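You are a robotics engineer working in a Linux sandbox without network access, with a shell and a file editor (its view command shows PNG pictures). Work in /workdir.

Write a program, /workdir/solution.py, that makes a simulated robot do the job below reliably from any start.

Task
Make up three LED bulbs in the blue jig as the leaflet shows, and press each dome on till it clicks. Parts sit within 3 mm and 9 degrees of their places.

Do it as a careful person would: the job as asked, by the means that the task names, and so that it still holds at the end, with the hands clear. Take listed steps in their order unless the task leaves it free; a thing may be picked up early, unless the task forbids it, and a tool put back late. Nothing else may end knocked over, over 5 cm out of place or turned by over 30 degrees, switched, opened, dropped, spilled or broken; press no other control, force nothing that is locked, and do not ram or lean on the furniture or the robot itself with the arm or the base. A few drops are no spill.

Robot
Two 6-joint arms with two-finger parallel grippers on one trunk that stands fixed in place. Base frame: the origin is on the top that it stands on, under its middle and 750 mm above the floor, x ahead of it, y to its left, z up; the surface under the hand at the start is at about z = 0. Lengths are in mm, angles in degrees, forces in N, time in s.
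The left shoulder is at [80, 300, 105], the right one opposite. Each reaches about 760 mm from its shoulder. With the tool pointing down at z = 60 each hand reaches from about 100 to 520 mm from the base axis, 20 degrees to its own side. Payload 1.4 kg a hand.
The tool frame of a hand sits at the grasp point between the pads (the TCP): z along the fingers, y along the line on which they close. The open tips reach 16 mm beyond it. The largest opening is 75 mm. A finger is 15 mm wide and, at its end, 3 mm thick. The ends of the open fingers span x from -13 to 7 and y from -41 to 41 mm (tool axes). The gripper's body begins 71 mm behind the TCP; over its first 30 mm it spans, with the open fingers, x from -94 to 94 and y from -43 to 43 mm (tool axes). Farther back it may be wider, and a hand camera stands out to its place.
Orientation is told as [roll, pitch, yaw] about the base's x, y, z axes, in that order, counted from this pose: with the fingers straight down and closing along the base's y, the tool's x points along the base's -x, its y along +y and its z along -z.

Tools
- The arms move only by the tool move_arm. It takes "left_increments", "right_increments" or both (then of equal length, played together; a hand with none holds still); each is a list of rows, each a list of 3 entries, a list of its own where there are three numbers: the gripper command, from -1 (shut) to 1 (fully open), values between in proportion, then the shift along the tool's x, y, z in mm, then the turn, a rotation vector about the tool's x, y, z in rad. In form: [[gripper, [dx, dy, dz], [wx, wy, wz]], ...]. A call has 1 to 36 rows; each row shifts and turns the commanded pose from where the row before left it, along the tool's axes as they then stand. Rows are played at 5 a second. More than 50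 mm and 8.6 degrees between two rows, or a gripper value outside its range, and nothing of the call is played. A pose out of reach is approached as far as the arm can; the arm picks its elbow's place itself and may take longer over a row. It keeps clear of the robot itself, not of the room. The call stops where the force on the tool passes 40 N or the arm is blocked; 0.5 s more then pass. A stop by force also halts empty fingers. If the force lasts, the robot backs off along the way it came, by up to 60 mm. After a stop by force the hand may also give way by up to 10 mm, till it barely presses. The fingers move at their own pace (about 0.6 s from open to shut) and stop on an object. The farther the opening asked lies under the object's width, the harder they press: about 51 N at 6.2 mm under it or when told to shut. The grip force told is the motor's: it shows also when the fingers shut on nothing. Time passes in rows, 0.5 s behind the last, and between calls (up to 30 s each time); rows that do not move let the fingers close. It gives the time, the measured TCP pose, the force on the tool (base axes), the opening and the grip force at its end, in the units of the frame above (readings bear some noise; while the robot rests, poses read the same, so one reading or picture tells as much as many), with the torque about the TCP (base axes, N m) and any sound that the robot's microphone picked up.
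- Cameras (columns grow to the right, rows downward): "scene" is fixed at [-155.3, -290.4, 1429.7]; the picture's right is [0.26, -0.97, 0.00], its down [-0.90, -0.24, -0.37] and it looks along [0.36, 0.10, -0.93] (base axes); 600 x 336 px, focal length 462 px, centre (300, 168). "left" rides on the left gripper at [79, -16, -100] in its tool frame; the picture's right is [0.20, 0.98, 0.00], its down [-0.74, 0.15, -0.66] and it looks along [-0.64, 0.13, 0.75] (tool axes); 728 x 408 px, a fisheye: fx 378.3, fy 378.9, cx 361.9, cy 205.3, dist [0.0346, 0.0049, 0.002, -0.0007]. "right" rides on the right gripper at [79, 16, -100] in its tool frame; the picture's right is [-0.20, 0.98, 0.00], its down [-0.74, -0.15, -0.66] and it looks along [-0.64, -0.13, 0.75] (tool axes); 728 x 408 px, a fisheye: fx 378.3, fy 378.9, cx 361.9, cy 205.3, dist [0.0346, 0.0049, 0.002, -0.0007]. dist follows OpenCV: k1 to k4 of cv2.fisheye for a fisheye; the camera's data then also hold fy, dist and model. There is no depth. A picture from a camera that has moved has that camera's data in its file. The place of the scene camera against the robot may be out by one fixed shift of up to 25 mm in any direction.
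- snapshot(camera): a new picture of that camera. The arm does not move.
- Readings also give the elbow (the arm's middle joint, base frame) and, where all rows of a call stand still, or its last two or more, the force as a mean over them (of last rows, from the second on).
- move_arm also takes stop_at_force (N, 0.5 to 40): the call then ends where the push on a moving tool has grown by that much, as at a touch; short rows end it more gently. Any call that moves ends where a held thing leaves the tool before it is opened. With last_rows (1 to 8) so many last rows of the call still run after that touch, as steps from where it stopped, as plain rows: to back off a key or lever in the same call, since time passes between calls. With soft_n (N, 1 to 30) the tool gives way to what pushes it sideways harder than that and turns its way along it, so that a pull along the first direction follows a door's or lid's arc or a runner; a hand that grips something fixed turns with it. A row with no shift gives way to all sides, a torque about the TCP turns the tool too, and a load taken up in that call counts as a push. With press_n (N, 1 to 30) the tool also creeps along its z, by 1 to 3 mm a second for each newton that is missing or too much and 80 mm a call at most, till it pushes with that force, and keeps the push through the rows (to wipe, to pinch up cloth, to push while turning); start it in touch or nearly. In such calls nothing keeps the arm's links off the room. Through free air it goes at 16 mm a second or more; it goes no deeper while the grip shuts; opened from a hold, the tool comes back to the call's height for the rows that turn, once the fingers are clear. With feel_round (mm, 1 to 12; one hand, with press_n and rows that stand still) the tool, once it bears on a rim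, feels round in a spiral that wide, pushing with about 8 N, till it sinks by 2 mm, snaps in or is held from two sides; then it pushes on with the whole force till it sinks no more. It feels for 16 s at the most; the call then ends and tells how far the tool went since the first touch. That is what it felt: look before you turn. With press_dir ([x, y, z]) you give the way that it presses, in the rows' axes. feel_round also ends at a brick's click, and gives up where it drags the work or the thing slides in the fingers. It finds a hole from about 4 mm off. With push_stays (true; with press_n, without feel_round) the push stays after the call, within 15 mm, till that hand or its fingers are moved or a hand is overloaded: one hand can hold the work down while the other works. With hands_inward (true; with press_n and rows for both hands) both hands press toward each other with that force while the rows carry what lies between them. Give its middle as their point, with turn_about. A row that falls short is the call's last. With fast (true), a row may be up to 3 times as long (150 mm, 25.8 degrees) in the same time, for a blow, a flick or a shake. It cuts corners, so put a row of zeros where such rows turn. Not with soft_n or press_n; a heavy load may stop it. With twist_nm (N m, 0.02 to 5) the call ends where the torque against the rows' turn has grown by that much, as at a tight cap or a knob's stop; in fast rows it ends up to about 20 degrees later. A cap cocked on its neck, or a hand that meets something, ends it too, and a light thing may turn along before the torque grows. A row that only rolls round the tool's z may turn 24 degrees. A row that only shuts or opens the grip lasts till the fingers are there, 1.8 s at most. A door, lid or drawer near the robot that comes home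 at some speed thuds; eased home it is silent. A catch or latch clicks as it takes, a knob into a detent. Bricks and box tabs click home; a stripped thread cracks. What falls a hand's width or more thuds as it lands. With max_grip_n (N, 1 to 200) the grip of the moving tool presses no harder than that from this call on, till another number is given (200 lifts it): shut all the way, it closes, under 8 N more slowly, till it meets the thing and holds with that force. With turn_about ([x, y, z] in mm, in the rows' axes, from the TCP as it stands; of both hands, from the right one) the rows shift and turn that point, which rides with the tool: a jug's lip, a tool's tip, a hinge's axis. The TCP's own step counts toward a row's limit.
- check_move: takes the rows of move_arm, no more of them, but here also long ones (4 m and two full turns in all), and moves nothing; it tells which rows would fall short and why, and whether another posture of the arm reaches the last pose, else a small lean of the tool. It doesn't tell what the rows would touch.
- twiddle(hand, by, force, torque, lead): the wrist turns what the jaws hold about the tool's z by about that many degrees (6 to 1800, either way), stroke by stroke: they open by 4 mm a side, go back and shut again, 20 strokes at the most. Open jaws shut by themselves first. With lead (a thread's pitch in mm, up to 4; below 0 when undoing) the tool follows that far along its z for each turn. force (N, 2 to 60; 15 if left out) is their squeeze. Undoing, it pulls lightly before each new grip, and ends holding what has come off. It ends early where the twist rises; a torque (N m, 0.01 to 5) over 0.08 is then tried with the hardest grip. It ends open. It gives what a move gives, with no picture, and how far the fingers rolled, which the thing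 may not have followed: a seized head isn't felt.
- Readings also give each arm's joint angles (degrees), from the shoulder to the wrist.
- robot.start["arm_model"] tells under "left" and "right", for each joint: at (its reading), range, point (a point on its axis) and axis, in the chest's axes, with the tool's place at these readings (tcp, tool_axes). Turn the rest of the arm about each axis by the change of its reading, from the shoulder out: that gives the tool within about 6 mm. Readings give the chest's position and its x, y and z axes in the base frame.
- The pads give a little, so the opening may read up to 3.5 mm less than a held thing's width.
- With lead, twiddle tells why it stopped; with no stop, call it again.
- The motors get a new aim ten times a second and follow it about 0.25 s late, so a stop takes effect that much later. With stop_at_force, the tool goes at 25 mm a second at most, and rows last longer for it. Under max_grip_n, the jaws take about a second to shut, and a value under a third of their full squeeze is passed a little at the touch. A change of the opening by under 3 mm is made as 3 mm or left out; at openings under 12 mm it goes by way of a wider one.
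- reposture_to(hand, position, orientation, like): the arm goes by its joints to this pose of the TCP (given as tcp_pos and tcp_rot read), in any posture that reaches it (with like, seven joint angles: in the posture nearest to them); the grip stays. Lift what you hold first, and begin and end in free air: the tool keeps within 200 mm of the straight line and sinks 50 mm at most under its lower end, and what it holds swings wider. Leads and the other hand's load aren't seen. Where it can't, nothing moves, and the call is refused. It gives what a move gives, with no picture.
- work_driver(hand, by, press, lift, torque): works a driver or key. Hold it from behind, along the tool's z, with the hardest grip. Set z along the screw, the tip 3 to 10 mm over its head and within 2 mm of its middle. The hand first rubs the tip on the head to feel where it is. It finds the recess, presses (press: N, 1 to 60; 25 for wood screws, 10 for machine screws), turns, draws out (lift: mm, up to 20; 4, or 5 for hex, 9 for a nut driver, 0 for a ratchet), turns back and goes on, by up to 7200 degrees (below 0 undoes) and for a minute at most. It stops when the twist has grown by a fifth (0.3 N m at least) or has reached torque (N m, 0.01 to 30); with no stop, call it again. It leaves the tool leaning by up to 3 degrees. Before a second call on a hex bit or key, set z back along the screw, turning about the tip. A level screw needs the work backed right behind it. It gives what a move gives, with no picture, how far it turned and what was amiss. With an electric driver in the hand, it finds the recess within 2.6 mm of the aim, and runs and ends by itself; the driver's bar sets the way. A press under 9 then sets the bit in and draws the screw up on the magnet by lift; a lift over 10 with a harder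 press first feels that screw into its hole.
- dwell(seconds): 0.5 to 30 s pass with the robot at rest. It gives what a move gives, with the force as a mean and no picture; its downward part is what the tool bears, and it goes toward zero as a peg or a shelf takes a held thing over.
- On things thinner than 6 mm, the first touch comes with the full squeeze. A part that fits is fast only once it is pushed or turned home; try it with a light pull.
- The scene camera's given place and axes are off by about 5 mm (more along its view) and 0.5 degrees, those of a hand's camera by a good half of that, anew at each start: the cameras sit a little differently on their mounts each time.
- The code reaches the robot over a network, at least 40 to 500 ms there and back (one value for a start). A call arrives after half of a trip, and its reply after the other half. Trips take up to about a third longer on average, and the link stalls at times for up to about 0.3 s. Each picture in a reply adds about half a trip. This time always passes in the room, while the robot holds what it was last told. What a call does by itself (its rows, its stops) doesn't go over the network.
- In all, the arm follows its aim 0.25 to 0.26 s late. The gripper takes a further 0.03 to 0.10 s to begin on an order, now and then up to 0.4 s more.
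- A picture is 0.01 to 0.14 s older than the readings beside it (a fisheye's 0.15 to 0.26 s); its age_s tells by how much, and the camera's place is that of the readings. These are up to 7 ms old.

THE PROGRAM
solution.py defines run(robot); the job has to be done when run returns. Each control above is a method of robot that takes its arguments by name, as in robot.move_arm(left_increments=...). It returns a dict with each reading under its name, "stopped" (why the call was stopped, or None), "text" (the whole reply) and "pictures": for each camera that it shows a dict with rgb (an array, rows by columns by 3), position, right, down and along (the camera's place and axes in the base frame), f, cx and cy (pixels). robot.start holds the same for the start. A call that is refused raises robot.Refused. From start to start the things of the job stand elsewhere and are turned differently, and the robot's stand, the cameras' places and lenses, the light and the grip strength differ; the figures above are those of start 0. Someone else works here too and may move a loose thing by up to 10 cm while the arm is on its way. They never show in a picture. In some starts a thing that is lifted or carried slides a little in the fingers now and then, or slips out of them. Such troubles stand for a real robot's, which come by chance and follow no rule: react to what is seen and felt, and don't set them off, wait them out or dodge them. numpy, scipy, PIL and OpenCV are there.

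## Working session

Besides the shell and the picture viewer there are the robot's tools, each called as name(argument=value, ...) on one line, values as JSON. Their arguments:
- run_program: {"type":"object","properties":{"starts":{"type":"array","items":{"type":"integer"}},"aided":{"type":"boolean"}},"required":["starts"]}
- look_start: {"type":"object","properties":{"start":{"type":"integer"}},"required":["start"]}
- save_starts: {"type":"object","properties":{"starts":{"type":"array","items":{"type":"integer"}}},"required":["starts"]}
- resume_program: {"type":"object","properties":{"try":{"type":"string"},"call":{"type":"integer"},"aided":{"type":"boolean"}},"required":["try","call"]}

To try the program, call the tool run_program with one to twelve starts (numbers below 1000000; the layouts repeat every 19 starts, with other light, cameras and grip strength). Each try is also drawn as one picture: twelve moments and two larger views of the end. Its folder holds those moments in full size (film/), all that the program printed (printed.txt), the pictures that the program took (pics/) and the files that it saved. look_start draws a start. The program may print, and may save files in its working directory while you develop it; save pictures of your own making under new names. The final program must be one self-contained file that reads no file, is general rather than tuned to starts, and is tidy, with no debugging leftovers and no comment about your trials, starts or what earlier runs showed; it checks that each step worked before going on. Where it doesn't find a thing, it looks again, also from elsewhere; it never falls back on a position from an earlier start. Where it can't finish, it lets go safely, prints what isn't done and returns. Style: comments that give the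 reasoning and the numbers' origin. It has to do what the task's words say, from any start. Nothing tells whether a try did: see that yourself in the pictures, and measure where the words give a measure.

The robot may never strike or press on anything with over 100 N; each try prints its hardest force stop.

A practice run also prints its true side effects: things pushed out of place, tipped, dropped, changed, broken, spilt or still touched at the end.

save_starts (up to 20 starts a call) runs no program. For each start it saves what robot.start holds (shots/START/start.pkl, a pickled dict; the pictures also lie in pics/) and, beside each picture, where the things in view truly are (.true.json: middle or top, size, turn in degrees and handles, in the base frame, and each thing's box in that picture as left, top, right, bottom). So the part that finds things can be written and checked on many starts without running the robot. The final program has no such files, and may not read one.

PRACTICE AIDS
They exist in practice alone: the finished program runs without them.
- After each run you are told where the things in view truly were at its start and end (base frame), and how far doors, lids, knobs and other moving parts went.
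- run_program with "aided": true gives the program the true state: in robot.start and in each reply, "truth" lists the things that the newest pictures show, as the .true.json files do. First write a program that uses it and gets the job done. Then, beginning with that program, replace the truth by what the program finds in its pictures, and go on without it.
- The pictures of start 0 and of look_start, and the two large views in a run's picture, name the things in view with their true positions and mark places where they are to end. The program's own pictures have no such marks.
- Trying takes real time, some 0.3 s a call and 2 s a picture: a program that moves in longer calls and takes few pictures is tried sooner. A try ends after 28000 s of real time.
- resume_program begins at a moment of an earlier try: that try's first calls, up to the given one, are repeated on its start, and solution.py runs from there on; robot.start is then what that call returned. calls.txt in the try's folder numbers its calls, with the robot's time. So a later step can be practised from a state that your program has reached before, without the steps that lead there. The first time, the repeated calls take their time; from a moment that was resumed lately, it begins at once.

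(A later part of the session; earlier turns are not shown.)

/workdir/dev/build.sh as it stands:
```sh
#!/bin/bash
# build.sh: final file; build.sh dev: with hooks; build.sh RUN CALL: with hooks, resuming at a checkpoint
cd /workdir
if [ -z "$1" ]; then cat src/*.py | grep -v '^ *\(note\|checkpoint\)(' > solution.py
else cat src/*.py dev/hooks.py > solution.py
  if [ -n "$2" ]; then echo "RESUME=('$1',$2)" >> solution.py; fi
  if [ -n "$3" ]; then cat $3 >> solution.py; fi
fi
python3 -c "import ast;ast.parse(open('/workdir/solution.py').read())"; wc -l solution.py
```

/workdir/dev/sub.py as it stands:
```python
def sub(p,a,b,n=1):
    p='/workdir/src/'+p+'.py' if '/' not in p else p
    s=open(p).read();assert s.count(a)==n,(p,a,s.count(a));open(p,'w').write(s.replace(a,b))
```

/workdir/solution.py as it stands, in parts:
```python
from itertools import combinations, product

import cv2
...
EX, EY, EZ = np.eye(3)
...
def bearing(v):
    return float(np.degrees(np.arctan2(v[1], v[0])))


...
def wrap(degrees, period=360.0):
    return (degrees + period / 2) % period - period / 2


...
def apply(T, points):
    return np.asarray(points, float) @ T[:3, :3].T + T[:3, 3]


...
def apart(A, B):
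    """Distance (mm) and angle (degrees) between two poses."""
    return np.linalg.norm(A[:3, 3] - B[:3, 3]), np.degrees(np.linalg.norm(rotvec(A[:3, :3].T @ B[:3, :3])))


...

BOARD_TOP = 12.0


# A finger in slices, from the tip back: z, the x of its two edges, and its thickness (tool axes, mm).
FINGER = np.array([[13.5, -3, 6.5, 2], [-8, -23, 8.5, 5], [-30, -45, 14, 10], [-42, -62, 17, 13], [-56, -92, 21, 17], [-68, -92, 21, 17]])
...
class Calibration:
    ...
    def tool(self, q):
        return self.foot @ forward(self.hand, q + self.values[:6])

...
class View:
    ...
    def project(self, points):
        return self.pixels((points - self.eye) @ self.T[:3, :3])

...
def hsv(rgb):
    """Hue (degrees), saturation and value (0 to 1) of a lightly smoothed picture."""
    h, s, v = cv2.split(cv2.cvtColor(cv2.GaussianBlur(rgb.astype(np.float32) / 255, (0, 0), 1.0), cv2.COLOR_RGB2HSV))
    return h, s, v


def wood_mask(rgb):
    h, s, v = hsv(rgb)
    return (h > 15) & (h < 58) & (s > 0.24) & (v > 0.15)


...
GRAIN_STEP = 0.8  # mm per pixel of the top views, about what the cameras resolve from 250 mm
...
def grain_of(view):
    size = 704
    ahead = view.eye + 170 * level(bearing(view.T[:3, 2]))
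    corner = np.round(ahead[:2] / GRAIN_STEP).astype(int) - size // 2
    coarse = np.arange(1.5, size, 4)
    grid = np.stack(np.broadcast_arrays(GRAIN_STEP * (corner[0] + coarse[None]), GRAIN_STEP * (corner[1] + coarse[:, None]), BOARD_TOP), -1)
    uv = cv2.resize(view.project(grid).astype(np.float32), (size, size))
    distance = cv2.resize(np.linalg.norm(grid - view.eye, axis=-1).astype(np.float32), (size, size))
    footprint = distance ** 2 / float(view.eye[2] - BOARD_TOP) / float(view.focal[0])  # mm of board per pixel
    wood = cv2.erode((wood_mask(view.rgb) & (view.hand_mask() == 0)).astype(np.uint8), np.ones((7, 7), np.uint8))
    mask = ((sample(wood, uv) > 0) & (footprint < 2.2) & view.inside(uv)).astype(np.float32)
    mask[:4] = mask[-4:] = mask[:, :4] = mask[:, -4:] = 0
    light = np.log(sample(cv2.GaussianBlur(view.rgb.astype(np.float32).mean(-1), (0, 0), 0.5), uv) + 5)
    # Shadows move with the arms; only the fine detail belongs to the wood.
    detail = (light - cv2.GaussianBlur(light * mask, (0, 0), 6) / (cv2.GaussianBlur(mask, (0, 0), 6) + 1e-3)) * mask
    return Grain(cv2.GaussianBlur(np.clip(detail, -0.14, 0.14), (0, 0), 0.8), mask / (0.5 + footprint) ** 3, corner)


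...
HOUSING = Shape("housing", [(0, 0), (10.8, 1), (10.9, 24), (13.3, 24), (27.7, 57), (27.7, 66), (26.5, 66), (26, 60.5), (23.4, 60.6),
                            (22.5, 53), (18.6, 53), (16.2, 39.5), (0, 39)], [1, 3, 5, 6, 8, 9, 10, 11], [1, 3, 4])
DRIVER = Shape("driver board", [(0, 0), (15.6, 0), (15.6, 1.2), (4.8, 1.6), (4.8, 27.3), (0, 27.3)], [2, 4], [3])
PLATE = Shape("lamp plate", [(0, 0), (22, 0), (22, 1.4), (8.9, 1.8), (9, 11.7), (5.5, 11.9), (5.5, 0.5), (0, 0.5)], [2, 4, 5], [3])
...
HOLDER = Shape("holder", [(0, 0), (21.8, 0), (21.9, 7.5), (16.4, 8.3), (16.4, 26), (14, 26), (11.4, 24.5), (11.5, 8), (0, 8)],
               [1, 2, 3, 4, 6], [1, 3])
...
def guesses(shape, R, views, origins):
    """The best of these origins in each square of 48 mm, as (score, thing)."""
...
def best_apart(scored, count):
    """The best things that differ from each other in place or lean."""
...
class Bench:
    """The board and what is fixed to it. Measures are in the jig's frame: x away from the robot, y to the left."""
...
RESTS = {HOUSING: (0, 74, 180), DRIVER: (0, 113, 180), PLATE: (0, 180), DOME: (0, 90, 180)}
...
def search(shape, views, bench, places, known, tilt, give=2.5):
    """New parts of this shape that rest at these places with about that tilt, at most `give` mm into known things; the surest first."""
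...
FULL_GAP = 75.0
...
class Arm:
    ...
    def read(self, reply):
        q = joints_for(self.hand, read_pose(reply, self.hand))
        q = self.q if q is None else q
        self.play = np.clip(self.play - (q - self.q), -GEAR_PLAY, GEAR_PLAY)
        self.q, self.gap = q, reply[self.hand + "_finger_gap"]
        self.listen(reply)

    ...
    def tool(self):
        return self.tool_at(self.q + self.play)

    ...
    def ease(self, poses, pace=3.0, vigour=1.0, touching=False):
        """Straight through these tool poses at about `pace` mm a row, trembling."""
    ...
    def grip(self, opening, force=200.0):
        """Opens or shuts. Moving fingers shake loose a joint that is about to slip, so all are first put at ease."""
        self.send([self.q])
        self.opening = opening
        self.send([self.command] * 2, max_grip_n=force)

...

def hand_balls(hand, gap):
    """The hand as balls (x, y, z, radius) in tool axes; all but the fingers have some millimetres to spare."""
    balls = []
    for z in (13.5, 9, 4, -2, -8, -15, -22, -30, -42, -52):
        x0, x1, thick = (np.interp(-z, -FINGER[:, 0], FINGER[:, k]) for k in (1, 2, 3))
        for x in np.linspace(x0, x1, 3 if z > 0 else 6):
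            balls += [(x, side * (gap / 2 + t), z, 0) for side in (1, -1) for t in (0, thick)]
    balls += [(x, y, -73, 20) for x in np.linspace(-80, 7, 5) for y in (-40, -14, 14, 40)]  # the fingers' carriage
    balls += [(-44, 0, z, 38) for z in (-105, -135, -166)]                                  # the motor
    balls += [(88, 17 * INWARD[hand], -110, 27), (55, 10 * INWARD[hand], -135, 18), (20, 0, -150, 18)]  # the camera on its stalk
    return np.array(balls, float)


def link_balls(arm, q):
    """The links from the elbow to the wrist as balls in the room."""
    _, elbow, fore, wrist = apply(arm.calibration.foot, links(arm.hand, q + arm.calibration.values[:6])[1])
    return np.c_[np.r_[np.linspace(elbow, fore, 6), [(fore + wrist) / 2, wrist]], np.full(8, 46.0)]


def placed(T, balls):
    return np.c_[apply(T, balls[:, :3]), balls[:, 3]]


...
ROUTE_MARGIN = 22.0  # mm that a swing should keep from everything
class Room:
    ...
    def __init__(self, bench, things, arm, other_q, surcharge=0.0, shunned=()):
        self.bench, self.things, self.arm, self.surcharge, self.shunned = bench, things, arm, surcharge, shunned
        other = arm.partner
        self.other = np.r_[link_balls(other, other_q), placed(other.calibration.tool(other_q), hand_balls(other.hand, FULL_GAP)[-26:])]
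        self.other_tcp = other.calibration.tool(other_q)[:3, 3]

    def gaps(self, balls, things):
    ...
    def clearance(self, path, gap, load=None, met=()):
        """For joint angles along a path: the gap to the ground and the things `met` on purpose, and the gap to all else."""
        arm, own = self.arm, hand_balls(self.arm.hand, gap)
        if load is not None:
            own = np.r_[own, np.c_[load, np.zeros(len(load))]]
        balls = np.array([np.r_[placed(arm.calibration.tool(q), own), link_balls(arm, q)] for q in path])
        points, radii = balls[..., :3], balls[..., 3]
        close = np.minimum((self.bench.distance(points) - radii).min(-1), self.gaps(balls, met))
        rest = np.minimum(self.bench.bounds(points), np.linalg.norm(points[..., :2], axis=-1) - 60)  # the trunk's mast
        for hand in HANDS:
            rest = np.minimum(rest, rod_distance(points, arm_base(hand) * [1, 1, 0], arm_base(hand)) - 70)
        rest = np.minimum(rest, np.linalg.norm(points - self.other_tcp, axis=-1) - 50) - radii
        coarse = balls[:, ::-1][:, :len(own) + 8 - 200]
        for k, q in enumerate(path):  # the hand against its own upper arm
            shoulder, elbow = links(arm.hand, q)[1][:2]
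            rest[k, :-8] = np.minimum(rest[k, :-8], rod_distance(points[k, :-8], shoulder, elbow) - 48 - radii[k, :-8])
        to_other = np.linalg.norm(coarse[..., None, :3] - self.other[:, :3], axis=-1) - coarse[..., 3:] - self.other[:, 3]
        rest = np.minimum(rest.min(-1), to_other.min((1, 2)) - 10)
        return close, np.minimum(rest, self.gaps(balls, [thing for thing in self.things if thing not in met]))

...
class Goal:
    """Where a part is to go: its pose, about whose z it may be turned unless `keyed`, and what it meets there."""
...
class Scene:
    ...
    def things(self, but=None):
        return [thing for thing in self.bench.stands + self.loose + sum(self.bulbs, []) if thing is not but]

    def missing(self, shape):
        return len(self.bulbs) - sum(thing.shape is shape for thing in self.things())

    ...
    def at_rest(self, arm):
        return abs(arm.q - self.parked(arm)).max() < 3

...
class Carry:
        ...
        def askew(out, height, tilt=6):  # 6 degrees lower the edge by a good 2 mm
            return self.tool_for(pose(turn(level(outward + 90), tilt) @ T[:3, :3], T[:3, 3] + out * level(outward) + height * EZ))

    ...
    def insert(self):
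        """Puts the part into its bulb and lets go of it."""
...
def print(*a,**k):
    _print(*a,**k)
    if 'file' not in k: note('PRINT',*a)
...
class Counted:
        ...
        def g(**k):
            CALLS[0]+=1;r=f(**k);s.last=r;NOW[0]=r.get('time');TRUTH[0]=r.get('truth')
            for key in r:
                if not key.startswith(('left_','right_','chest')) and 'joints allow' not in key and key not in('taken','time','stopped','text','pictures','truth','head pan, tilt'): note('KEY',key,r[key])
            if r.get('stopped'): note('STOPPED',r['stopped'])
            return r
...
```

```bash
cd /workdir; dev/build.sh; python3 -m pyflakes solution.py 2>&1 | head; python3 -m pycodestyle --version 2>&1 | head -1; awk 'length>135{print FILENAME": "FNR": "length}' solution.py | wc -l; awk 'length>120' solution.py | wc -l; grep -n -B3 "^# ---" solution.py | cut -c1-90; cat dev/t18.py; (time python3 dev/t18.py 040_start77 040_start81 040_start72 040_start73 040_start82 042_start74) 2>&1 | cut -c1-400
```

```text
1825 solution.py
python3.13: No module named pyflakes
python3.13: No module named pycodestyle
17
92
7-EX, EY, EZ = np.eye(3)
8-
9-
10:# ---------------------------------------------------------------- geometry
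--
101-    return pose(turn(EZ, heading) @ turn(EY, -lean) @ FINGERS_DOWN, p)
102-
103-
104:# -------------------------------------------------------------- kinematics
--
171-    return pose(turn(EZ, yaw) @ turn(EY, pitch) @ turn(EX, roll) @ FINGERS_DOWN, reply
172-
173-
174:# ----------------------------------------------------------------- cameras
--
347-    return (s < 0.27) & (v > 0.25)
348-
349-
350:# -------------------------------------------------------- self-calibration
--
532-            view.nudge = view.nudge - np.linalg.solve(H + np.diag(prior), g + prior * 
533-            view.place()
534-
535:# ------------------------------------------------------------------ shapes
--
647-        return apply(self.T, points), tangents @ self.T[:3, :3].T
648-
649-
650:# ------------------------------------------------------------ edge fitting
--
721-            shares.append(min(borne.mean(), 0.25 + np.min(borne @ weights / weights.su
722-    return shares
723-
724:# ------------------------------------------------------------------- search
--
787-    return kept
788-
789-
790:# ------------------------------------------------------------ the workplace
--
852-    return None
853-
854-
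855:# ---------------------------------------------------------- finding the parts
--
958-    return best, score.max() - score[abs(wrap(angles[:len(score)] - best, 180)) > 20].
959-
960-
961:# ------------------------------------------------------------------ motion
--
1100-            localise(view, board_grain)
1101-            self.correction = view.T @ inverse(self.calibration.tool(self.q + self.pl
1102-        return view
1103:# ------------------------------------------------------------------ planning
--
1313-    return best
1314-
1315-
1316:# ----------------------------------------------------------------- the scene
--
1485-        return lead > 0.12  # wrong directions lead by 0.1 at most
1486-
1487-
1488:# ------------------------------------------------------------------- the job
"""survey search on all saved surveys"""
exec(open('/workdir/dev/lib.py').read())
KEY={'housing':HOUSING,'driver':DRIVER,'plate':PLATE,'dome':DOME}
def get(run):
    if run.startswith('006'): return loadcal(run,['survey'])[0]
    V,cal,D=views_of(run)
    for v,d in zip(V,D['views']): v.truth=d['truth']
    return V[:25]
for run in sys.argv[1:]:
    V=get(run);t0=time.time();bench=find_bench(V);known=bench.stands+bench.holders;found=[]
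    for fallen,shape in sorted(((t,s) for s in PARTS for t in RESTS[s]),key=lambda p:p[0]):
        f=search(shape,V,bench,bench.places(),known+found,fallen);have=sum(p.shape is shape for p in found)
        for k,p in enumerate(f): p.extra=k+have>=3
        found+=f
    T=[(next(s for k,s in KEY.items() if k in t['name']),np.array(t['centre']),t.get('tilt')) for t in alltruth(V) if any(k in t['name'] for k in KEY) and 'centre' in t]
    out=[]
    for p in found:
        d=min([np.linalg.norm(c-p.middle) for s,c,_ in T if s is p.shape]);out.append('%s%s t%d %.2f%s'%(p.shape.name[:2],'+' if p.extra else '',p.tilt,p.sure,' FALSE%s'%p.middle.round() if d>30 else ''))
    miss=[(s.name,c,t) for s,c,t in T if min([np.linalg.norm(c-p.middle) for p in found if p.shape is s]+[99])>30]
    print(run,'%.0fs'%(time.time()-t0),' | '.join(out),'\n   MISSED',miss,flush=True)
040_start77 59s ho t1 0.85 | ho t0 0.77 | dr t0 0.83 | dr t0 0.82 | dr t1 0.75 | la t0 0.87 | la t1 0.86 | la t0 0.81 | do t1 0.79 | do t0 0.79 | do t1 0.78 | ho t74 0.89 
   MISSED []
040_start81 62s ho t0 0.82 | ho t0 0.72 | dr t1 0.86 | dr t2 0.75 | dr t0 0.72 | la t0 0.85 | la t0 0.84 | la t0 0.84 | do t22 0.83 | do t1 0.77 | do t1 0.74 | ho t73 0.93 
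   MISSED []
040_start72 63s ho t0 0.75 | ho t0 0.69 | dr t0 0.81 | dr t1 0.79 | dr t1 0.75 | la t0 0.85 | la t0 0.83 | la t0 0.83 | do t1 0.86 | do t0 0.84 | do t0 0.81 | ho t72 0.93 
   MISSED []
040_start73 64s ho t0 0.83 | ho t0 0.80 | dr t0 0.87 | dr t0 0.86 | dr t0 0.77 | la t0 0.86 | la t0 0.84 | la t0 0.83 | do t0 0.83 | do t1 0.82 | do t5 0.76 | ho t74 0.97 
   MISSED []
040_start82 59s ho t0 0.84 | ho t0 0.80 | ho t0 0.80 | dr t0 0.87 | dr t1 0.86 | dr t0 0.81 | la t0 0.86 | la t0 0.83 | la t0 0.81 | do t22 0.87 | do t1 0.80 | do t2 0.73 
   MISSED []
042_start74 56s ho t0 0.85 | ho t0 0.77 | ho t1 0.74 | dr t0 0.84 | dr t0 0.81 | dr t1 0.78 | la t0 0.86 | la t0 0.86 | la t0 0.84 | do t1 0.78 | do t0 0.75 | do t0 0.74 | la+ t175 0.50 FALSE[278. 470.   7.] 
   MISSED []

real	6m5.594s
user	6m6.080s
sys	0m1.066s
```

```bash
cd /workdir; dev/build.sh; awk 'length>130{print FNR": "$0}' solution.py; cat > dev/lint.py <<'E'
import ast,collections,re
src=open('/workdir/solution.py').read();tree=ast.parse(src)
loads=collections.Counter([n.id for n in ast.walk(tree) if isinstance(n,ast.Name) and isinstance(n.ctx,ast.Load)]+[n.attr for n in ast.walk(tree) if isinstance(n,ast.Attribute) and isinstance(n.ctx,ast.Load)])
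for n in ast.walk(tree):
    if isinstance(n,(ast.FunctionDef,ast.ClassDef)) and not loads[n.name] and not n.name.startswith('__'): print('unused def',n.name)
    if isinstance(n,ast.Attribute) and isinstance(n.ctx,ast.Store) and not loads[n.attr]: print('unused attr',n.attr)
    if isinstance(n,ast.FunctionDef):
        L={m.id for m in ast.walk(n) if isinstance(m,ast.Name) and isinstance(m.ctx,ast.Load)}
        for name in {m.id for m in ast.walk(n) if isinstance(m,ast.Name) and isinstance(m.ctx,ast.Store)}|{a.arg for a in n.args.args}:
            if name not in L and name not in('_','self'): print('unused local',n.name,name)
for n in tree.body:
    if isinstance(n,ast.Assign):
        for m in ast.walk(n.targets[0]):
            if isinstance(m,ast.Name) and not loads[m.id]: print('unused global',m.id)
print([l for l in src.split('\n') if re.search(r'note\(|checkpoint|truth|\btrial|open\(|pickle|TODO',l)])
E
python3 dev/lint.py
```

```text
1825 solution.py
180: FINGER = np.array([[13.5, -3, 6.5, 2], [-8, -23, 8.5, 5], [-30, -45, 14, 10], [-42, -62, 17, 13], [-56, -92, 21, 17], [-68, -92, 21, 17]])
185:     slices = [[[x, side * (gap / 2 + t), z] for x in (x0, x1) for t in (0, thick)] for side in (1, -1) for z, x0, x1, thick in FINGER]
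379:     grid = np.stack(np.broadcast_arrays(GRAIN_STEP * (corner[0] + coarse[None]), GRAIN_STEP * (corner[1] + coarse[:, None]), BOARD_TOP), -1)
410:         spots = {k.pt: k.size for k in sift.detect(picture, cv2.erode((g.weight > 0).astype(np.uint8), np.ones((9, 9), np.uint8)))}
549:         cells = np.zeros((int((self.height + 2 * self.MARGIN) / self.CELL), int((self.radius + self.MARGIN) / self.CELL)), np.uint8)
604: HOUSING = Shape("housing", [(0, 0), (10.8, 1), (10.9, 24), (13.3, 24), (27.7, 57), (27.7, 66), (26.5, 66), (26, 60.5), (23.4, 60.6),
607: PLATE = Shape("lamp plate", [(0, 0), (22, 0), (22, 1.4), (8.9, 1.8), (9, 11.7), (5.5, 11.9), (5.5, 0.5), (0, 0.5)], [2, 4, 5], [3])
844:     holders = best_apart(guesses(HOLDER, np.eye(3), views, grid(np.arange(150, 500, 4), np.arange(-420, 420, 4), Bench.JIG_TOP)), 9)
858: LOOKS = {HOUSING: (pale_mask, 18.0, 50.0), DRIVER: (green_mask, 13.5, 1.4), PLATE: (pale_mask, 12.0, 2.0), DOME: (pale_mask, 15.0, 20.0)}
896:     """New parts of this shape that rest at these places with about that tilt, at most `give` mm into known things; the surest first."""
950:             tones = np.log(cv2.GaussianBlur(view.rgb.astype(np.float32), (0, 0), 0.8) + 20) @ np.float32([[0.33, 2], [0.34, 0], [0.33, -2]])
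953:             spot = np.minimum(np.linalg.norm(unlike[:, :6] + unlike[:, 6:], axis=-1).min(1) / 2, 1.5 * np.linalg.norm(unlike, axis=-1).min(1))
1061:         """Eases the fingertips to their place at T, again and more briskly till they are about `within` so many mm; returns the miss."""
1146:         self.other = np.r_[link_balls(other, other_q), placed(other.calibration.tool(other_q), hand_balls(other.hand, FULL_GAP)[-26:])]
1178:         """A swing to these joint angles, over things and above the height `cruise`: the mm that it has to spare, and its stations."""
1191:             slack = np.min(np.minimum(*self.clearance(path, gap, load)) - np.minimum((at_ends - 2 + 0.3 * away).min(1), ROUTE_MARGIN))
1217: PAD = np.array([[x, 0, z] for z in np.arange(-50, 14.0) for x in np.arange(*(np.interp(-z, -FINGER[:, 0], FINGER[:, k]) for k in (1, 2)))])
1221:     """A way to hold a part: `height` mm up its axis, the fingers leaning against that axis by `lean` and opened `spare` mm too wide."""
1358:         return [Room(self.bench, self.things(but), arm, self.parked(arm.partner), 2.0 * self.at_rest(arm), self.shunned) for arm in self.arms]
1387:         """A list with a picture of a point `distance` beyond the fingers, from another side than the earlier views; empty if out of sight."""
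1397:                 sameness = max([(70 - abs(wrap(bearing(eye - point) - bearing(side)))) * 70 / np.linalg.norm(side) for side in sides] + [0])
1425:                 self.loose += search(shape, self.views, self.bench, self.bench.places(), self.things(), tilt)[:self.missing(shape)]
1443:         found = [part for tilt in RESTS[shape] for part in search(shape, self.views, self.bench, around, self.things(), tilt, 12.0)]
1444:         for part in sorted(found, key=lambda part: 0.15 * (part.tilt > 50) - part.sure)[:3] + list(expected):  # standing is likelier
1453:         tour = sorted(apply(self.bench.T, grid((-130, 10, 150), np.arange(-490, 500, 140))), key=lambda place: np.linalg.norm(place - near))
1576:         self.arm.ease([askew(0, self.grip.entry + 4), askew(0, ledge + 4), askew(-2, ledge + 3.5), askew(-2, ledge + 0.5)], 1.5, touching=True)
1696:         spots = spots[(room > 50) & (bench.distance(spots + 60 * EZ) > 45) & (np.linalg.norm(spots - part.middle, axis=1) > 50 * (part.tilt < 6))]
1713:         lying = [Goal(T, tilts=(RESTS[shape][1], -RESTS[shape][1]), cost=0.01 * np.linalg.norm(T[:3, 3] - upright[0].T[:3, 3])) for T in spots]
1735:         urgent = [part for part in parts if part.tilt > 50 and any(np.linalg.norm(part.middle - seat.T[:3, 3]) < 110 for seat in seats)]
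unused local pale_mask h
unused def run
[]
```

```bash
cd /workdir; cp -r src old/v044_src; python3 - <<'E'
import sys; sys.path.insert(0,'dev')
from sub import sub
sub('a_geometry','from itertools import combinations, product\n','''"""Makes up three LED bulbs in the blue jig, in the leaflet's order: housings, driver boards, lamp plates, domes.

The readings are too far off for fits with a millimetre of play, so both arms first calibrate themselves on the grain
of the wooden board. The jig and the parts are then found by laying their outlines onto the edges in the hand cameras'
pictures. Each part is looked at before it is taken, measured in the fingers, lowered by feel and looked at on its
seat; a dome counts only when it has clicked. A part that lies on its side, or that no one arm can bring to a seat, is
first set down on the board. After a mishap the part is put back or searched for, and the step is planned anew.

Lengths are in mm, angles in degrees and forces in N. Poses are 4 x 4 matrices in the base frame.
"""

from itertools import combinations, product
''')
sub('b_camera','''FINGER = np.array([[13.5, -3, 6.5, 2], [-8, -23, 8.5, 5], [-30, -45, 14, 10], [-42, -62, 17, 13], [-56, -92, 21, 17], [-68, -92, 21, 17]])''',
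'''FINGER = np.array([[13.5, -3, 6.5, 2], [-8, -23, 8.5, 5], [-30, -45, 14, 10], [-42, -62, 17, 13], [-56, -92, 21, 17],
                   [-68, -92, 21, 17]])''')
sub('b_camera','BOARD_TOP = 12.0\n\n\n','BOARD_TOP = 12.0  # the wooden board\'s thickness\n\n')
sub('b_camera','''for t in (0, thick)] for side in (1, -1) for z, x0, x1, thick in FINGER]''','''for t in (0, thick)]
              for side in (1, -1) for z, x0, x1, thick in FINGER]''')
sub('b_camera','''    h, s, v = hsv(rgb)
    return (s < 0.27)''','''    _, s, v = hsv(rgb)
    return (s < 0.27)''')
sub('c_calibrate','''    coarse = np.arange(1.5, size, 4)
    grid = np.stack(np.broadcast_arrays(GRAIN_STEP * (corner[0] + coarse[None]), GRAIN_STEP * (corner[1] + coarse[:, None]), BOARD_TOP), -1)
    uv = cv2.resize(view.project(grid).astype(np.float32), (size, size))
    distance = cv2.resize(np.linalg.norm(grid - view.eye, axis=-1)''','''    xs, ys = GRAIN_STEP * (corner[:, None] + np.arange(1.5, size, 4))
    places = np.stack(np.broadcast_arrays(xs[None], ys[:, None], BOARD_TOP), -1)
    uv = cv2.resize(view.project(places).astype(np.float32), (size, size))
    distance = cv2.resize(np.linalg.norm(places - view.eye, axis=-1)''')
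sub('c_calibrate','''        spots = {k.pt: k.size for k in sift.detect(picture, cv2.erode((g.weight > 0).astype(np.uint8), np.ones((9, 9), np.uint8)))}
''','''        wood = cv2.erode((g.weight > 0).astype(np.uint8), np.ones((9, 9), np.uint8))
        spots = {k.pt: k.size for k in sift.detect(picture, wood)}
''')
sub('d_shapes','''        cells = np.zeros((int((self.height + 2 * self.MARGIN) / self.CELL), int((self.radius + self.MARGIN) / self.CELL)), np.uint8)
''','''        extent = np.array([self.height + 2 * self.MARGIN, self.radius + self.MARGIN])
        cells = np.zeros((extent / self.CELL).astype(int), np.uint8)
''')
sub('d_shapes','''(26, 60.5), (23.4, 60.6),
                            (22.5, 53)''','''(26, 60.5),
                            (23.4, 60.6), (22.5, 53)''')
sub('d_shapes','''(18.6, 53), (16.2, 39.5), (0, 39)], [1, 3, 5, 6, 8, 9, 10, 11], [1, 3, 4])''','''(18.6, 53), (16.2, 39.5), (0, 39)],
                [1, 3, 5, 6, 8, 9, 10, 11], [1, 3, 4])''')
sub('d_shapes','''(5.5, 0.5), (0, 0.5)], [2, 4, 5], [3])''','''(5.5, 0.5), (0, 0.5)],
              [2, 4, 5], [3])''')
sub('e_find','''    holders = best_apart(guesses(HOLDER, np.eye(3), views, grid(np.arange(150, 500, 4), np.arange(-420, 420, 4), Bench.JIG_TOP)), 9)
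''','''    within_reach = grid(np.arange(150, 500, 4), np.arange(-420, 420, 4), Bench.JIG_TOP)
    holders = best_apart(guesses(HOLDER, np.eye(3), views, within_reach), 9)
''')
sub('e_find','''DRIVER: (green_mask, 13.5, 1.4), PLATE''','''DRIVER: (green_mask, 13.5, 1.4),
         PLATE''')
sub('e_find','''"""New parts of this shape that rest at these places with about that tilt, at most `give` mm into known things; the surest first."""''',
'''"""New parts that rest at these places with about that tilt, at most `give` mm into known things; the surest first."""''')
sub('e_find','''            tones = np.log(cv2.GaussianBlur(view.rgb.astype(np.float32), (0, 0), 0.8) + 20) @ np.float32([[0.33, 2], [0.34, 0], [0.33, -2]])
''','''            tones = np.log(cv2.GaussianBlur(view.rgb.astype(np.float32), (0, 0), 0.8) + 20)
            tones = tones @ np.float32([[0.33, 2], [0.34, 0], [0.33, -2]])
''')
sub('e_find','''            spot = np.minimum(np.linalg.norm(unlike[:, :6] + unlike[:, 6:], axis=-1).min(1) / 2, 1.5 * np.linalg.norm(unlike, axis=-1).min(1))
''','''            across = np.linalg.norm(unlike[:, :6] + unlike[:, 6:], axis=-1).min(1) / 2
            spot = np.minimum(across, 1.5 * np.linalg.norm(unlike, axis=-1).min(1))
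''')
sub('f_arm','''"""Eases the fingertips to their place at T, again and more briskly till they are about `within` so many mm; returns the miss."""''',
'''"""Eases the fingertips to T, again and more briskly till they are about `within` so many mm; returns the miss."""''')
sub('g_plan','''        other = arm.partner
        self.other = np.r_[link_balls(other, other_q), placed(other.calibration.tool(other_q), hand_balls(other.hand, FULL_GAP)[-26:])]
        self.other_tcp = other.calibration.tool(other_q)[:3, 3]
''','''        other, T = arm.partner, arm.partner.calibration.tool(other_q)
        self.other = np.r_[link_balls(other, other_q), placed(T, hand_balls(other.hand, FULL_GAP)[FINGER_BALLS:])]
        self.other_tcp = T[:3, 3]
''')
sub('g_plan','''        coarse = balls[:, ::-1][:, :len(own) + 8 - 200]
''','''        coarse = balls[:, FINGER_BALLS:]
''')
sub('g_plan','''def hand_balls(hand, gap):''','''FINGER_BALLS = 204  # so many of the hand's balls, the first ones, are points on the fingers


def hand_balls(hand, gap):''')
sub('g_plan','''"""A swing to these joint angles, over things and above the height `cruise`: the mm that it has to spare, and its stations."""''',
'''"""A swing to these joint angles, over things and above the height `cruise`: the mm it has to spare, and its stations."""''')
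sub('g_plan','''            slack = np.min(np.minimum(*self.clearance(path, gap, load)) - np.minimum((at_ends - 2 + 0.3 * away).min(1), ROUTE_MARGIN))
''','''            margin = np.minimum((at_ends - 2 + 0.3 * away).min(1), ROUTE_MARGIN)
            slack = np.min(np.minimum(*self.clearance(path, gap, load)) - margin)
''')
sub('g_plan','''PAD = np.array([[x, 0, z] for z in np.arange(-50, 14.0) for x in np.arange(''','''PAD = np.array([[x, 0, z] for z in np.arange(-50, 14.0)  # points on a finger's inner face
                for x in np.arange(''')
sub('g_plan','''"""A way to hold a part: `height` mm up its axis, the fingers leaning against that axis by `lean` and opened `spare` mm too wide."""''',
'''"""A hold `height` mm up a part's axis, the fingers leaning against that axis by `lean` and opened `spare` mm too wide."""''')
sub('h_job','''2.0 * self.at_rest(arm), self.shunned) for arm in self.arms]''','''2.0 * self.at_rest(arm), self.shunned)
                for arm in self.arms]''')
sub('h_job','''"""A list with a picture of a point `distance` beyond the fingers, from another side than the earlier views; empty if out of sight."""''',
'''"""A list with one picture of a point `distance` beyond the fingers, from a new side; empty if it is out of sight."""''')
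sub('h_job','''                sameness = max([(70 - abs(wrap(bearing(eye - point) - bearing(side)))) * 70 / np.linalg.norm(side) for side in sides] + [0])
''','''                sameness = max([(70 - abs(wrap(bearing(eye - point) - bearing(side)))) * 70 / np.linalg.norm(side)
                                for side in sides] + [0])
''')
sub('h_job','''                self.loose += search(shape, self.views, self.bench, self.bench.places(), self.things(), tilt)[:self.missing(shape)]
''','''                found = search(shape, self.views, self.bench, self.bench.places(), self.things(), tilt)
                self.loose += found[:self.missing(shape)]
''')
sub('h_job','''        found = [part for tilt in RESTS[shape] for part in search(shape, self.views, self.bench, around, self.things(), tilt, 12.0)]
''','''        found = [part for tilt in RESTS[shape]
                 for part in search(shape, self.views, self.bench, around, self.things(), tilt, give=12.0)]
''')
sub('h_job','''        for part in sorted(found, key=lambda part: 0.15 * (part.tilt > 50) - part.sure)[:3] + list(expected):  # standing is likelier
''','''        found.sort(key=lambda part: 0.15 * (part.tilt > 50) - part.sure)  # standing is likelier
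        for part in found[:3] + list(expected):
''')
sub('h_job','''        tour = sorted(apply(self.bench.T, grid((-130, 10, 150), np.arange(-490, 500, 140))), key=lambda place: np.linalg.norm(place - near))
''','''        tour = apply(self.bench.T, grid((-130, 10, 150), np.arange(-490, 500, 140)))
        tour = sorted(tour, key=lambda place: np.linalg.norm(place - near))
''')
sub('i_work','''        self.arm.ease([askew(0, self.grip.entry + 4), askew(0, ledge + 4), askew(-2, ledge + 3.5), askew(-2, ledge + 0.5)], 1.5, touching=True)
''','''        down = [askew(0, self.grip.entry + 4), askew(0, ledge + 4), askew(-2, ledge + 3.5), askew(-2, ledge + 0.5)]
        self.arm.ease(down, 1.5, touching=True)
''')
sub('i_work','''        spots = spots[(room > 50) & (bench.distance(spots + 60 * EZ) > 45) & (np.linalg.norm(spots - part.middle, axis=1) > 50 * (part.tilt < 6))]
''','''        elsewhere = np.linalg.norm(spots - part.middle, axis=1) > 50 * (part.tilt < 6)
        spots = spots[(room > 50) & (bench.distance(spots + 60 * EZ) > 45) & elsewhere]
''')
sub('i_work','''        lying = [Goal(T, tilts=(RESTS[shape][1], -RESTS[shape][1]), cost=0.01 * np.linalg.norm(T[:3, 3] - upright[0].T[:3, 3])) for T in spots]
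''','''        on_side = RESTS[shape][1]
        lying = [Goal(T, tilts=(on_side, -on_side), cost=0.01 * apart(T, upright[0].T)[0]) for T in spots]
''')
sub('i_work','''        urgent = [part for part in parts if part.tilt > 50 and any(np.linalg.norm(part.middle - seat.T[:3, 3]) < 110 for seat in seats)]
''','''        urgent = [part for part in parts
                  if part.tilt > 50 and any(np.linalg.norm(part.middle - seat.T[:3, 3]) < 110 for seat in seats)]
''')
import glob
for f in sorted(glob.glob('src/*.py')):
    s=open(f).read().strip('\n')+'\n'
    open(f,'w').write(s if 'a_geo' in f else '\n\n'+s)
E
dev/build.sh; python3 dev/lint.py; awk 'length>130' solution.py | wc -l; python3 - <<'E'
exec(open('/workdir/solution.py').read())
b=hand_balls('left',30);print(len(b),(b[:,3]==0).sum(),b[FINGER_BALLS-1],b[FINGER_BALLS],len(b[FINGER_BALLS:]))
E
grep -n -B3 "^# ---" solution.py | grep -c -- '-$'
```

```text
1864 solution.py
unused def run
[]
0
230 204 [ 19.85714286 -30.85714286 -52.           0.        ] [-80. -40. -73.  20.] 26
38
```

```bash
cd /workdir; mkdir -p old/v045; cp src/*.py solution.py old/v045/; md5sum solution.py
```

```text
b46995ae89cccfc55bc7916714f82bdd  solution.py
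```

run_program(starts=[100,101,102,103,104,105,106,107])

```text
start 100: the program ran to its end; ended at 1006 s after 392 calls; force stops 0; side effects: none; picture: runs/045_start100/film.png
truly, at the start (base frame, mm): bulb housing middle [229.0, 103.0, 45.0], turned 122.0 degrees; green driver board middle [432.0, -8.0, 26.0], turned 177.0 degrees; yellow-dotted lamp plate middle [304.0, -300.0, 26.0], turned -90.0 degrees; bulb housing middle [398.0, 394.0, 20.0], turned 23.0 degrees; green driver board middle [495.0, 142.0, 26.0], turned -178.0 degrees; yellow-dotted lamp plate middle [304.0, -375.0, 26.0], turned -90.0 degrees; bulb housing middle [261.0, 334.0, 45.0], turned 179.0 degrees; green driver board middle [339.0, 273.0, 26.0], turned 139.0 degrees; yellow-dotted lamp plate middle [304.0, -450.0, 26.0], turned -90.0 degrees; opal dome middle [437.0, -206.0, 35.0], turned -43.0 degrees; opal dome middle [288.0, -546.0, 30.0], turned -177.0 degrees; opal dome middle [430.0, -380.0, 35.0], turned -29.0 degrees; bulb job board middle [359.0, -90.0, 19.0], turned -90.0 degrees; blue bulb jig middle [314.0, -90.0, 35.0], turned -90.0 degrees; bulb leaflet middle [625.0, -43.0, 133.0], turned -90.0 degrees
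truly, at the end (base frame, mm): bulb housing middle [314.0, -185.0, 73.0], turned 90.0 degrees; yellow-dotted lamp plate middle [314.0, 6.0, 99.0], turned -43.0 degrees; bulb housing middle [314.0, -90.0, 73.0], turned 92.0 degrees; bulb housing middle [314.0, 5.0, 73.0], turned 90.0 degrees; green driver board middle [314.0, 6.0, 94.0], turned 97.0 degrees; opal dome middle [314.0, -185.0, 123.0], turned -57.0 degrees; opal dome middle [314.0, 5.0, 123.0], turned -71.0 degrees; opal dome middle [314.0, -90.0, 123.0], turned 34.0 degrees; blue bulb jig middle [314.0, -90.0, 35.0], turned -90.0 degrees; bulb job board middle [359.0, -90.0, 19.0], turned -90.0 degrees
Setback: stopped in row 8 (right hand): the held thing left the tool; the commanded pose is now the measured one

start 101: the program ran to its end; ended at 977 s after 380 calls; force stops 0; side effects: none; picture: runs/045_start101/film.png
truly, at the start (base frame, mm): bulb housing middle [234.0, 38.0, 45.0], turned 91.0 degrees; green driver board middle [465.0, -236.0, 26.0], turned -112.0 degrees; yellow-dotted lamp plate middle [304.0, -400.0, 26.0], turned -90.0 degrees; bulb housing middle [458.0, 221.0, 45.0], turned -110.0 degrees; green driver board middle [430.0, 79.0, 26.0], turned 86.0 degrees; yellow-dotted lamp plate middle [304.0, -475.0, 26.0], turned -90.0 degrees; bulb housing middle [306.0, 265.0, 33.0], turned 53.0 degrees; green driver board middle [458.0, 134.0, 26.0], turned -149.0 degrees; yellow-dotted lamp plate middle [304.0, -550.0, 26.0], turned -90.0 degrees; opal dome middle [420.0, -343.0, 35.0], turned -151.0 degrees; opal dome middle [325.0, -645.0, 30.0], turned 126.0 degrees; opal dome middle [218.0, -504.0, 35.0], turned 39.0 degrees; bulb job board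 middle [359.0, -190.0, 19.0], turned -90.0 degrees; blue bulb jig middle [314.0, -190.0, 35.0], turned -90.0 degrees; bulb leaflet middle [626.0, -201.0, 133.0], turned -91.0 degrees
truly, at the end (base frame, mm): bulb housing middle [314.0, -190.0, 73.0], turned 92.0 degrees; green driver board middle [314.0, -286.0, 94.0], turned -157.0 degrees; yellow-dotted lamp plate middle [314.0, -190.0, 99.0], turned -37.0 degrees; bulb housing middle [314.0, -285.0, 73.0], turned -88.0 degrees; green driver board middle [315.0, -190.0, 94.0], turned 69.0 degrees; yellow-dotted lamp plate middle [314.0, -95.0, 99.0], turned -22.0 degrees; bulb housing middle [314.0, -95.0, 73.0], turned 93.0 degrees; green driver board middle [314.0, -95.0, 94.0], turned -175.0 degrees; yellow-dotted lamp plate middle [314.0, -286.0, 99.0], turned -43.0 degrees; opal dome middle [314.0, -285.0, 123.0], turned -166.0 degrees; opal dome middle [314.0, -95.0, 123.0], turned -131.0 degrees; opal dome middle [314.0, -190.0, 123.0], turned 111.0 degrees; blue bulb jig middle [314.0, -190.0, 35.0], turned -90.0 degrees; bulb job board middle [359.0, -190.0, 19.0], turned -90.0 degrees; bulb leaflet middle [626.0, -201.0, 133.0], turned -91.0 degrees

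start 102: the program ran to its end; ended at 686 s after 302 calls; force stops 0; side effects: none; picture: runs/045_start102/film.png
truly, at the start (base frame, mm): bulb housing middle [220.0, -47.0, 45.0], turned -158.0 degrees; green driver board middle [458.0, -21.0, 26.0], turned -16.0 degrees; yellow-dotted lamp plate middle [304.0, -400.0, 26.0], turned -90.0 degrees; bulb housing middle [216.0, 38.0, 45.0], turned 100.0 degrees; green driver board middle [440.0, 230.0, 26.0], turned 119.0 degrees; yellow-dotted lamp plate middle [304.0, -475.0, 26.0], turned -90.0 degrees; bulb housing middle [221.0, 183.0, 45.0], turned 55.0 degrees; green driver board middle [378.0, 170.0, 26.0], turned -99.0 degrees; yellow-dotted lamp plate middle [304.0, -550.0, 26.0], turned -90.0 degrees; opal dome middle [444.0, -276.0, 35.0], turned -133.0 degrees; opal dome middle [503.0, -545.0, 35.0], turned 113.0 degrees; opal dome middle [211.0, -531.0, 35.0], turned -29.0 degrees; blue bulb jig middle [314.0, -190.0, 35.0], turned -90.0 degrees; bulb job board middle [359.0, -190.0, 19.0], turned -90.0 degrees; new armature middle [219.0, -910.0, 78.0], turned -90.0 degrees; wooden armature block middle [219.0, -910.0, 12.0], turned -90.0 degrees
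truly, at the end (base frame, mm): bulb housing middle [314.0, -285.0, 73.0], turned 92.0 degrees; green driver board middle [314.0, -189.0, 94.0], turned -61.0 degrees; yellow-dotted lamp plate middle [315.0, -96.0, 99.0], turned -37.0 degrees; bulb housing middle [314.0, -190.0, 73.0], turned 91.0 degrees; green driver board middle [315.0, -95.0, 94.0], turned 82.0 degrees; yellow-dotted lamp plate middle [314.0, -189.0, 99.0], turned -46.0 degrees; bulb housing middle [314.0, -95.0, 73.0], turned 93.0 degrees; yellow-dotted lamp plate middle [314.0, -285.0, 99.0], turned -46.0 degrees; opal dome middle [314.0, -190.0, 123.0], turned -162.0 degrees; opal dome middle [314.0, -285.0, 123.0], turned 145.0 degrees; opal dome middle [314.0, -95.0, 123.0], turned 61.0 degrees; blue bulb jig middle [314.0, -190.0, 35.0], turned -90.0 degrees; bulb job board middle [359.0, -190.0, 19.0], turned -90.0 degrees; bulb leaflet middle [626.0, -142.0, 133.0], turned -89.0 degrees

start 103: the program ran to its end; ended at 987 s after 379 calls; force stops 0; side effects: none; picture: runs/045_start103/film.png
truly, at the start (base frame, mm): bulb housing middle [388.0, 155.0, 45.0], turned -169.0 degrees; green driver board middle [415.0, -19.0, 26.0], turned 165.0 degrees; yellow-dotted lamp plate middle [304.0, -400.0, 26.0], turned -90.0 degrees; bulb housing middle [474.0, 119.0, 45.0], turned -157.0 degrees; green driver board middle [423.0, 46.0, 26.0], turned -82.0 degrees; yellow-dotted lamp plate middle [304.0, -475.0, 26.0], turned -90.0 degrees; bulb housing middle [268.0, 77.0, 45.0], turned 132.0 degrees; green driver board middle [316.0, 264.0, 19.0], turned 138.0 degrees; yellow-dotted lamp plate middle [304.0, -550.0, 26.0], turned -90.0 degrees; opal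 dome middle [417.0, -202.0, 35.0], turned 1.0 degrees; opal dome middle [366.0, -650.0, 29.0], turned -95.0 degrees; opal dome middle [487.0, -602.0, 35.0], turned 57.0 degrees; blue bulb jig middle [314.0, -190.0, 35.0], turned -90.0 degrees; bulb job board middle [359.0, -190.0, 19.0], turned -90.0 degrees; new armature middle [219.0, -910.0, 78.0], turned -90.0 degrees; wooden armature block middle [219.0, -910.0, 12.0], turned -90.0 degrees
truly, at the end (base frame, mm): bulb housing middle [314.0, -95.0, 73.0], turned 91.0 degrees; green driver board middle [315.0, -189.0, 94.0], turned -176.0 degrees; yellow-dotted lamp plate middle [314.0, -94.0, 99.0], turned -5.0 degrees; bulb housing middle [314.0, -285.0, 73.0], turned 93.0 degrees; green driver board middle [314.0, -285.0, 94.0], turned -108.0 degrees; yellow-dotted lamp plate middle [315.0, -189.0, 99.0], turned -49.0 degrees; bulb housing middle [314.0, -190.0, 73.0], turned 86.0 degrees; green driver board middle [314.0, -94.0, 94.0], turned 43.0 degrees; yellow-dotted lamp plate middle [314.0, -285.0, 99.0], turned -48.0 degrees; opal dome middle [314.0, -190.0, 123.0], turned -74.0 degrees; opal dome middle [314.0, -95.0, 123.0], turned 18.0 degrees; opal dome middle [314.0, -285.0, 123.0], turned 86.0 degrees; blue bulb jig middle [314.0, -190.0, 35.0], turned -90.0 degrees; bulb job board middle [359.0, -190.0, 19.0], turned -90.0 degrees; bulb leaflet middle [630.0, -205.0, 133.0], turned -89.0 degrees
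Setback: the driver board is not where it was

start 104: the program ran to its end; ended at 856 s after 354 calls; force stops 0; side effects: none; picture: runs/045_start104/film.png
truly, at the start (base frame, mm): bulb housing middle [345.0, 369.0, 45.0], turned 104.0 degrees; green driver board middle [423.0, 105.0, 26.0], turned -110.0 degrees; yellow-dotted lamp plate middle [304.0, -250.0, 26.0], turned -90.0 degrees; bulb housing middle [234.0, 139.0, 45.0], turned 0.0 degrees; green driver board middle [238.0, -36.0, 26.0], turned 163.0 degrees; yellow-dotted lamp plate middle [304.0, -325.0, 26.0], turned -90.0 degrees; bulb housing middle [466.0, 337.0, 45.0], turned 89.0 degrees; green driver board middle [505.0, 204.0, 26.0], turned -96.0 degrees; yellow-dotted lamp plate middle [304.0, -400.0, 26.0], turned -90.0 degrees; opal dome middle [433.0, -171.0, 35.0], turned 33.0 degrees; opal dome middle [341.0, -493.0, 31.0], turned 50.0 degrees; opal dome middle [506.0, -326.0, 35.0], turned 81.0 degrees; bulb job board middle [359.0, -40.0, 19.0], turned -90.0 degrees; blue bulb jig middle [314.0, -40.0, 35.0], turned -90.0 degrees; bulb leaflet middle [621.0, -40.0, 133.0], turned -90.0 degrees
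truly, at the end (base frame, mm): bulb housing middle [314.0, 55.0, 73.0], turned 92.0 degrees; yellow-dotted lamp plate middle [314.0, 55.0, 99.0], turned -66.0 degrees; bulb housing middle [314.0, -135.0, 73.0], turned -87.0 degrees; bulb housing middle [314.0, -40.0, 73.0], turned 93.0 degrees; opal dome middle [314.0, -40.0, 123.0], turned 48.0 degrees; opal dome middle [314.0, 55.0, 123.0], turned 158.0 degrees; opal dome middle [314.0, -135.0, 123.0], turned 110.0 degrees; blue bulb jig middle [314.0, -40.0, 35.0], turned -90.0 degrees; bulb job board middle [359.0, -40.0, 19.0], turned -90.0 degrees

start 105: the program ran to its end; ended at 692 s after 321 calls; force stops 0; side effects: none; picture: runs/045_start105/film.png
truly, at the start (base frame, mm): bulb housing middle [209.0, -15.0, 45.0], turned -55.0 degrees; green driver board middle [489.0, -25.0, 26.0], turned -31.0 degrees; yellow-dotted lamp plate middle [304.0, -300.0, 26.0], turned -90.0 degrees; bulb housing middle [253.0, 223.0, 45.0], turned 106.0 degrees; green driver board middle [336.0, 345.0, 26.0], turned -148.0 degrees; yellow-dotted lamp plate middle [304.0, -375.0, 26.0], turned -90.0 degrees; bulb housing middle [478.0, 217.0, 45.0], turned -133.0 degrees; green driver board middle [335.0, 177.0, 26.0], turned 10.0 degrees; yellow-dotted lamp plate middle [304.0, -450.0, 26.0], turned -90.0 degrees; opal dome middle [410.0, -221.0, 35.0], turned 113.0 degrees; opal dome middle [221.0, -193.0, 35.0], turned -19.0 degrees; opal dome middle [365.0, -550.0, 29.0], turned 95.0 degrees; bulb job board middle [359.0, -90.0, 19.0], turned -90.0 degrees; blue bulb jig middle [314.0, -90.0, 35.0], turned -90.0 degrees; bulb leaflet middle [621.0, -90.0, 133.0], turned -90.0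 degrees
truly, at the end (base frame, mm): bulb housing middle [314.0, -185.0, 73.0], turned -91.0 degrees; green driver board middle [315.0, -185.0, 94.0], turned -60.0 degrees; yellow-dotted lamp plate middle [315.0, -185.0, 99.0], turned -73.0 degrees; bulb housing middle [314.0, 5.0, 73.0], turned 88.0 degrees; green driver board middle [314.0, 6.0, 94.0], turned 163.0 degrees; yellow-dotted lamp plate middle [315.0, -90.0, 99.0], turned -42.0 degrees; bulb housing middle [314.0, -90.0, 73.0], turned -93.0 degrees; green driver board middle [315.0, -90.0, 94.0], turned -22.0 degrees; yellow-dotted lamp plate middle [314.0, 6.0, 99.0], turned -25.0 degrees; opal dome middle [314.0, 5.0, 123.0], turned 80.0 degrees; opal dome middle [314.0, -90.0, 123.0], turned 10.0 degrees; opal dome middle [314.0, -185.0, 123.0], turned 158.0 degrees; blue bulb jig middle [314.0, -90.0, 35.0], turned -90.0 degrees; bulb job board middle [359.0, -90.0, 19.0], turned -90.0 degrees; bulb leaflet middle [621.0, -90.0, 133.0], turned -90.0 degrees

start 106: the program ran to its end; ended at 857 s after 340 calls; force stops 0; side effects: none; picture: runs/045_start106/film.png
truly, at the start (base frame, mm): bulb housing middle [213.0, -216.0, 45.0], turned 16.0 degrees; green driver board middle [449.0, 0.0, 26.0], turned 7.0 degrees; yellow-dotted lamp plate middle [304.0, -400.0, 26.0], turned -90.0 degrees; bulb housing middle [211.0, 46.0, 45.0], turned 93.0 degrees; green driver board middle [381.0, 56.0, 26.0], turned 40.0 degrees; yellow-dotted lamp plate middle [304.0, -475.0, 26.0], turned -90.0 degrees; bulb housing middle [330.0, 204.0, 45.0], turned -163.0 degrees; green driver board middle [472.0, 77.0, 26.0], turned -136.0 degrees; yellow-dotted lamp plate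 middle [304.0, -550.0, 26.0], turned -90.0 degrees; opal dome middle [460.0, -342.0, 35.0], turned 166.0 degrees; opal dome middle [216.0, -319.0, 35.0], turned -166.0 degrees; opal dome middle [497.0, -519.0, 35.0], turned -102.0 degrees; bulb job board middle [359.0, -190.0, 19.0], turned -90.0 degrees; blue bulb jig middle [314.0, -190.0, 35.0], turned -90.0 degrees; bulb leaflet middle [621.0, -190.0, 133.0], turned -90.0 degrees
truly, at the end (base frame, mm): bulb housing middle [314.0, -95.0, 73.0], turned 90.0 degrees; green driver board middle [314.0, -95.0, 94.0], turned 32.0 degrees; yellow-dotted lamp plate middle [314.0, -95.0, 99.0], turned -30.0 degrees; bulb housing middle [314.0, -285.0, 73.0], turned 88.0 degrees; green driver board middle [315.0, -189.0, 94.0], turned 20.0 degrees; yellow-dotted lamp plate middle [314.0, -189.0, 99.0], turned -39.0 degrees; bulb housing middle [314.0, -190.0, 73.0], turned -92.0 degrees; green driver board middle [314.0, -285.0, 94.0], turned -178.0 degrees; yellow-dotted lamp plate middle [314.0, -284.0, 99.0], turned -51.0 degrees; opal dome middle [314.0, -95.0, 123.0], turned -164.0 degrees; opal dome middle [314.0, -190.0, 123.0], turned -61.0 degrees; opal dome middle [314.0, -285.0, 123.0], turned -72.0 degrees; blue bulb jig middle [314.0, -190.0, 35.0], turned -90.0 degrees; bulb job board middle [359.0, -190.0, 19.0], turned -90.0 degrees; bulb leaflet middle [621.0, -190.0, 133.0], turned -90.0 degrees
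truly, parts that move: mailer front wall turns from 90 (shut) to 0 (open) degrees: 0 at the start, 0 to 0 on the way, 0 at the end; mailer left front ear turns from 90 (shut) to 0 (open) degrees: -0 at the start, -0 to -0 on the way, -0 at the end

start 107: the program ran to its end; ended at 777 s after 348 calls; force stops 0; side effects: none; picture: runs/045_start107/film.png
truly, at the start (base frame, mm): bulb housing middle [221.0, 170.0, 45.0], turned -162.0 degrees; green driver board middle [460.0, -93.0, 26.0], turned -80.0 degrees; yellow-dotted lamp plate middle [304.0, -400.0, 26.0], turned -90.0 degrees; bulb housing middle [205.0, -121.0, 45.0], turned 117.0 degrees; green driver board middle [395.0, 282.0, 9.0], turned -178.0 degrees; yellow-dotted lamp plate middle [304.0, -475.0, 26.0], turned -90.0 degrees; bulb housing middle [445.0, 110.0, 45.0], turned -150.0 degrees; yellow-dotted lamp plate middle [304.0, -550.0, 26.0], turned -90.0 degrees; opal dome middle [463.0, -242.0, 35.0], turned -149.0 degrees; opal dome middle [408.0, -423.0, 35.0], turned -168.0 degrees; opal dome middle [467.0, -536.0, 35.0], turned -133.0 degrees; bulb job board middle [359.0, -190.0, 19.0], turned -90.0 degrees; blue bulb jig middle [314.0, -190.0, 35.0], turned -90.0 degrees; bulb leaflet middle [621.0, -190.0, 133.0], turned -90.0 degrees
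truly, at the end (base frame, mm): bulb housing middle [314.0, -285.0, 73.0], turned 90.0 degrees; green driver board middle [315.0, -190.0, 94.0], turned -129.0 degrees; bulb housing middle [314.0, -190.0, 73.0], turned 88.0 degrees; green driver board middle [314.0, -285.0, 94.0], turned 75.0 degrees; bulb housing middle [314.0, -95.0, 73.0], turned -91.0 degrees; yellow-dotted lamp plate middle [315.0, -190.0, 99.0], turned -16.0 degrees; opal dome middle [314.0, -285.0, 123.0], turned 152.0 degrees; opal dome middle [314.0, -95.0, 123.0], turned -106.0 degrees; opal dome middle [314.0, -190.0, 123.0], turned -71.0 degrees; blue bulb jig middle [314.0, -190.0, 35.0], turned -90.0 degrees; bulb job board middle [359.0, -190.0, 19.0], turned -90.0 degrees; bulb leaflet middle [621.0, -190.0, 133.0], turned -90.0 degrees
```

```bash
cd /workdir; ls runs/045_start100/pics | head -5; ls runs/045_start100/pics | wc -l; for r in 100 104 107; do cat runs/045_start$r/printed.txt; done
```

```text
000_left.json
000_left.png
000_right.json
000_right.png
000_scene.json
172
Setback: stopped in row 8 (right hand): the held thing left the tool; the commanded pose is now the measured one
```

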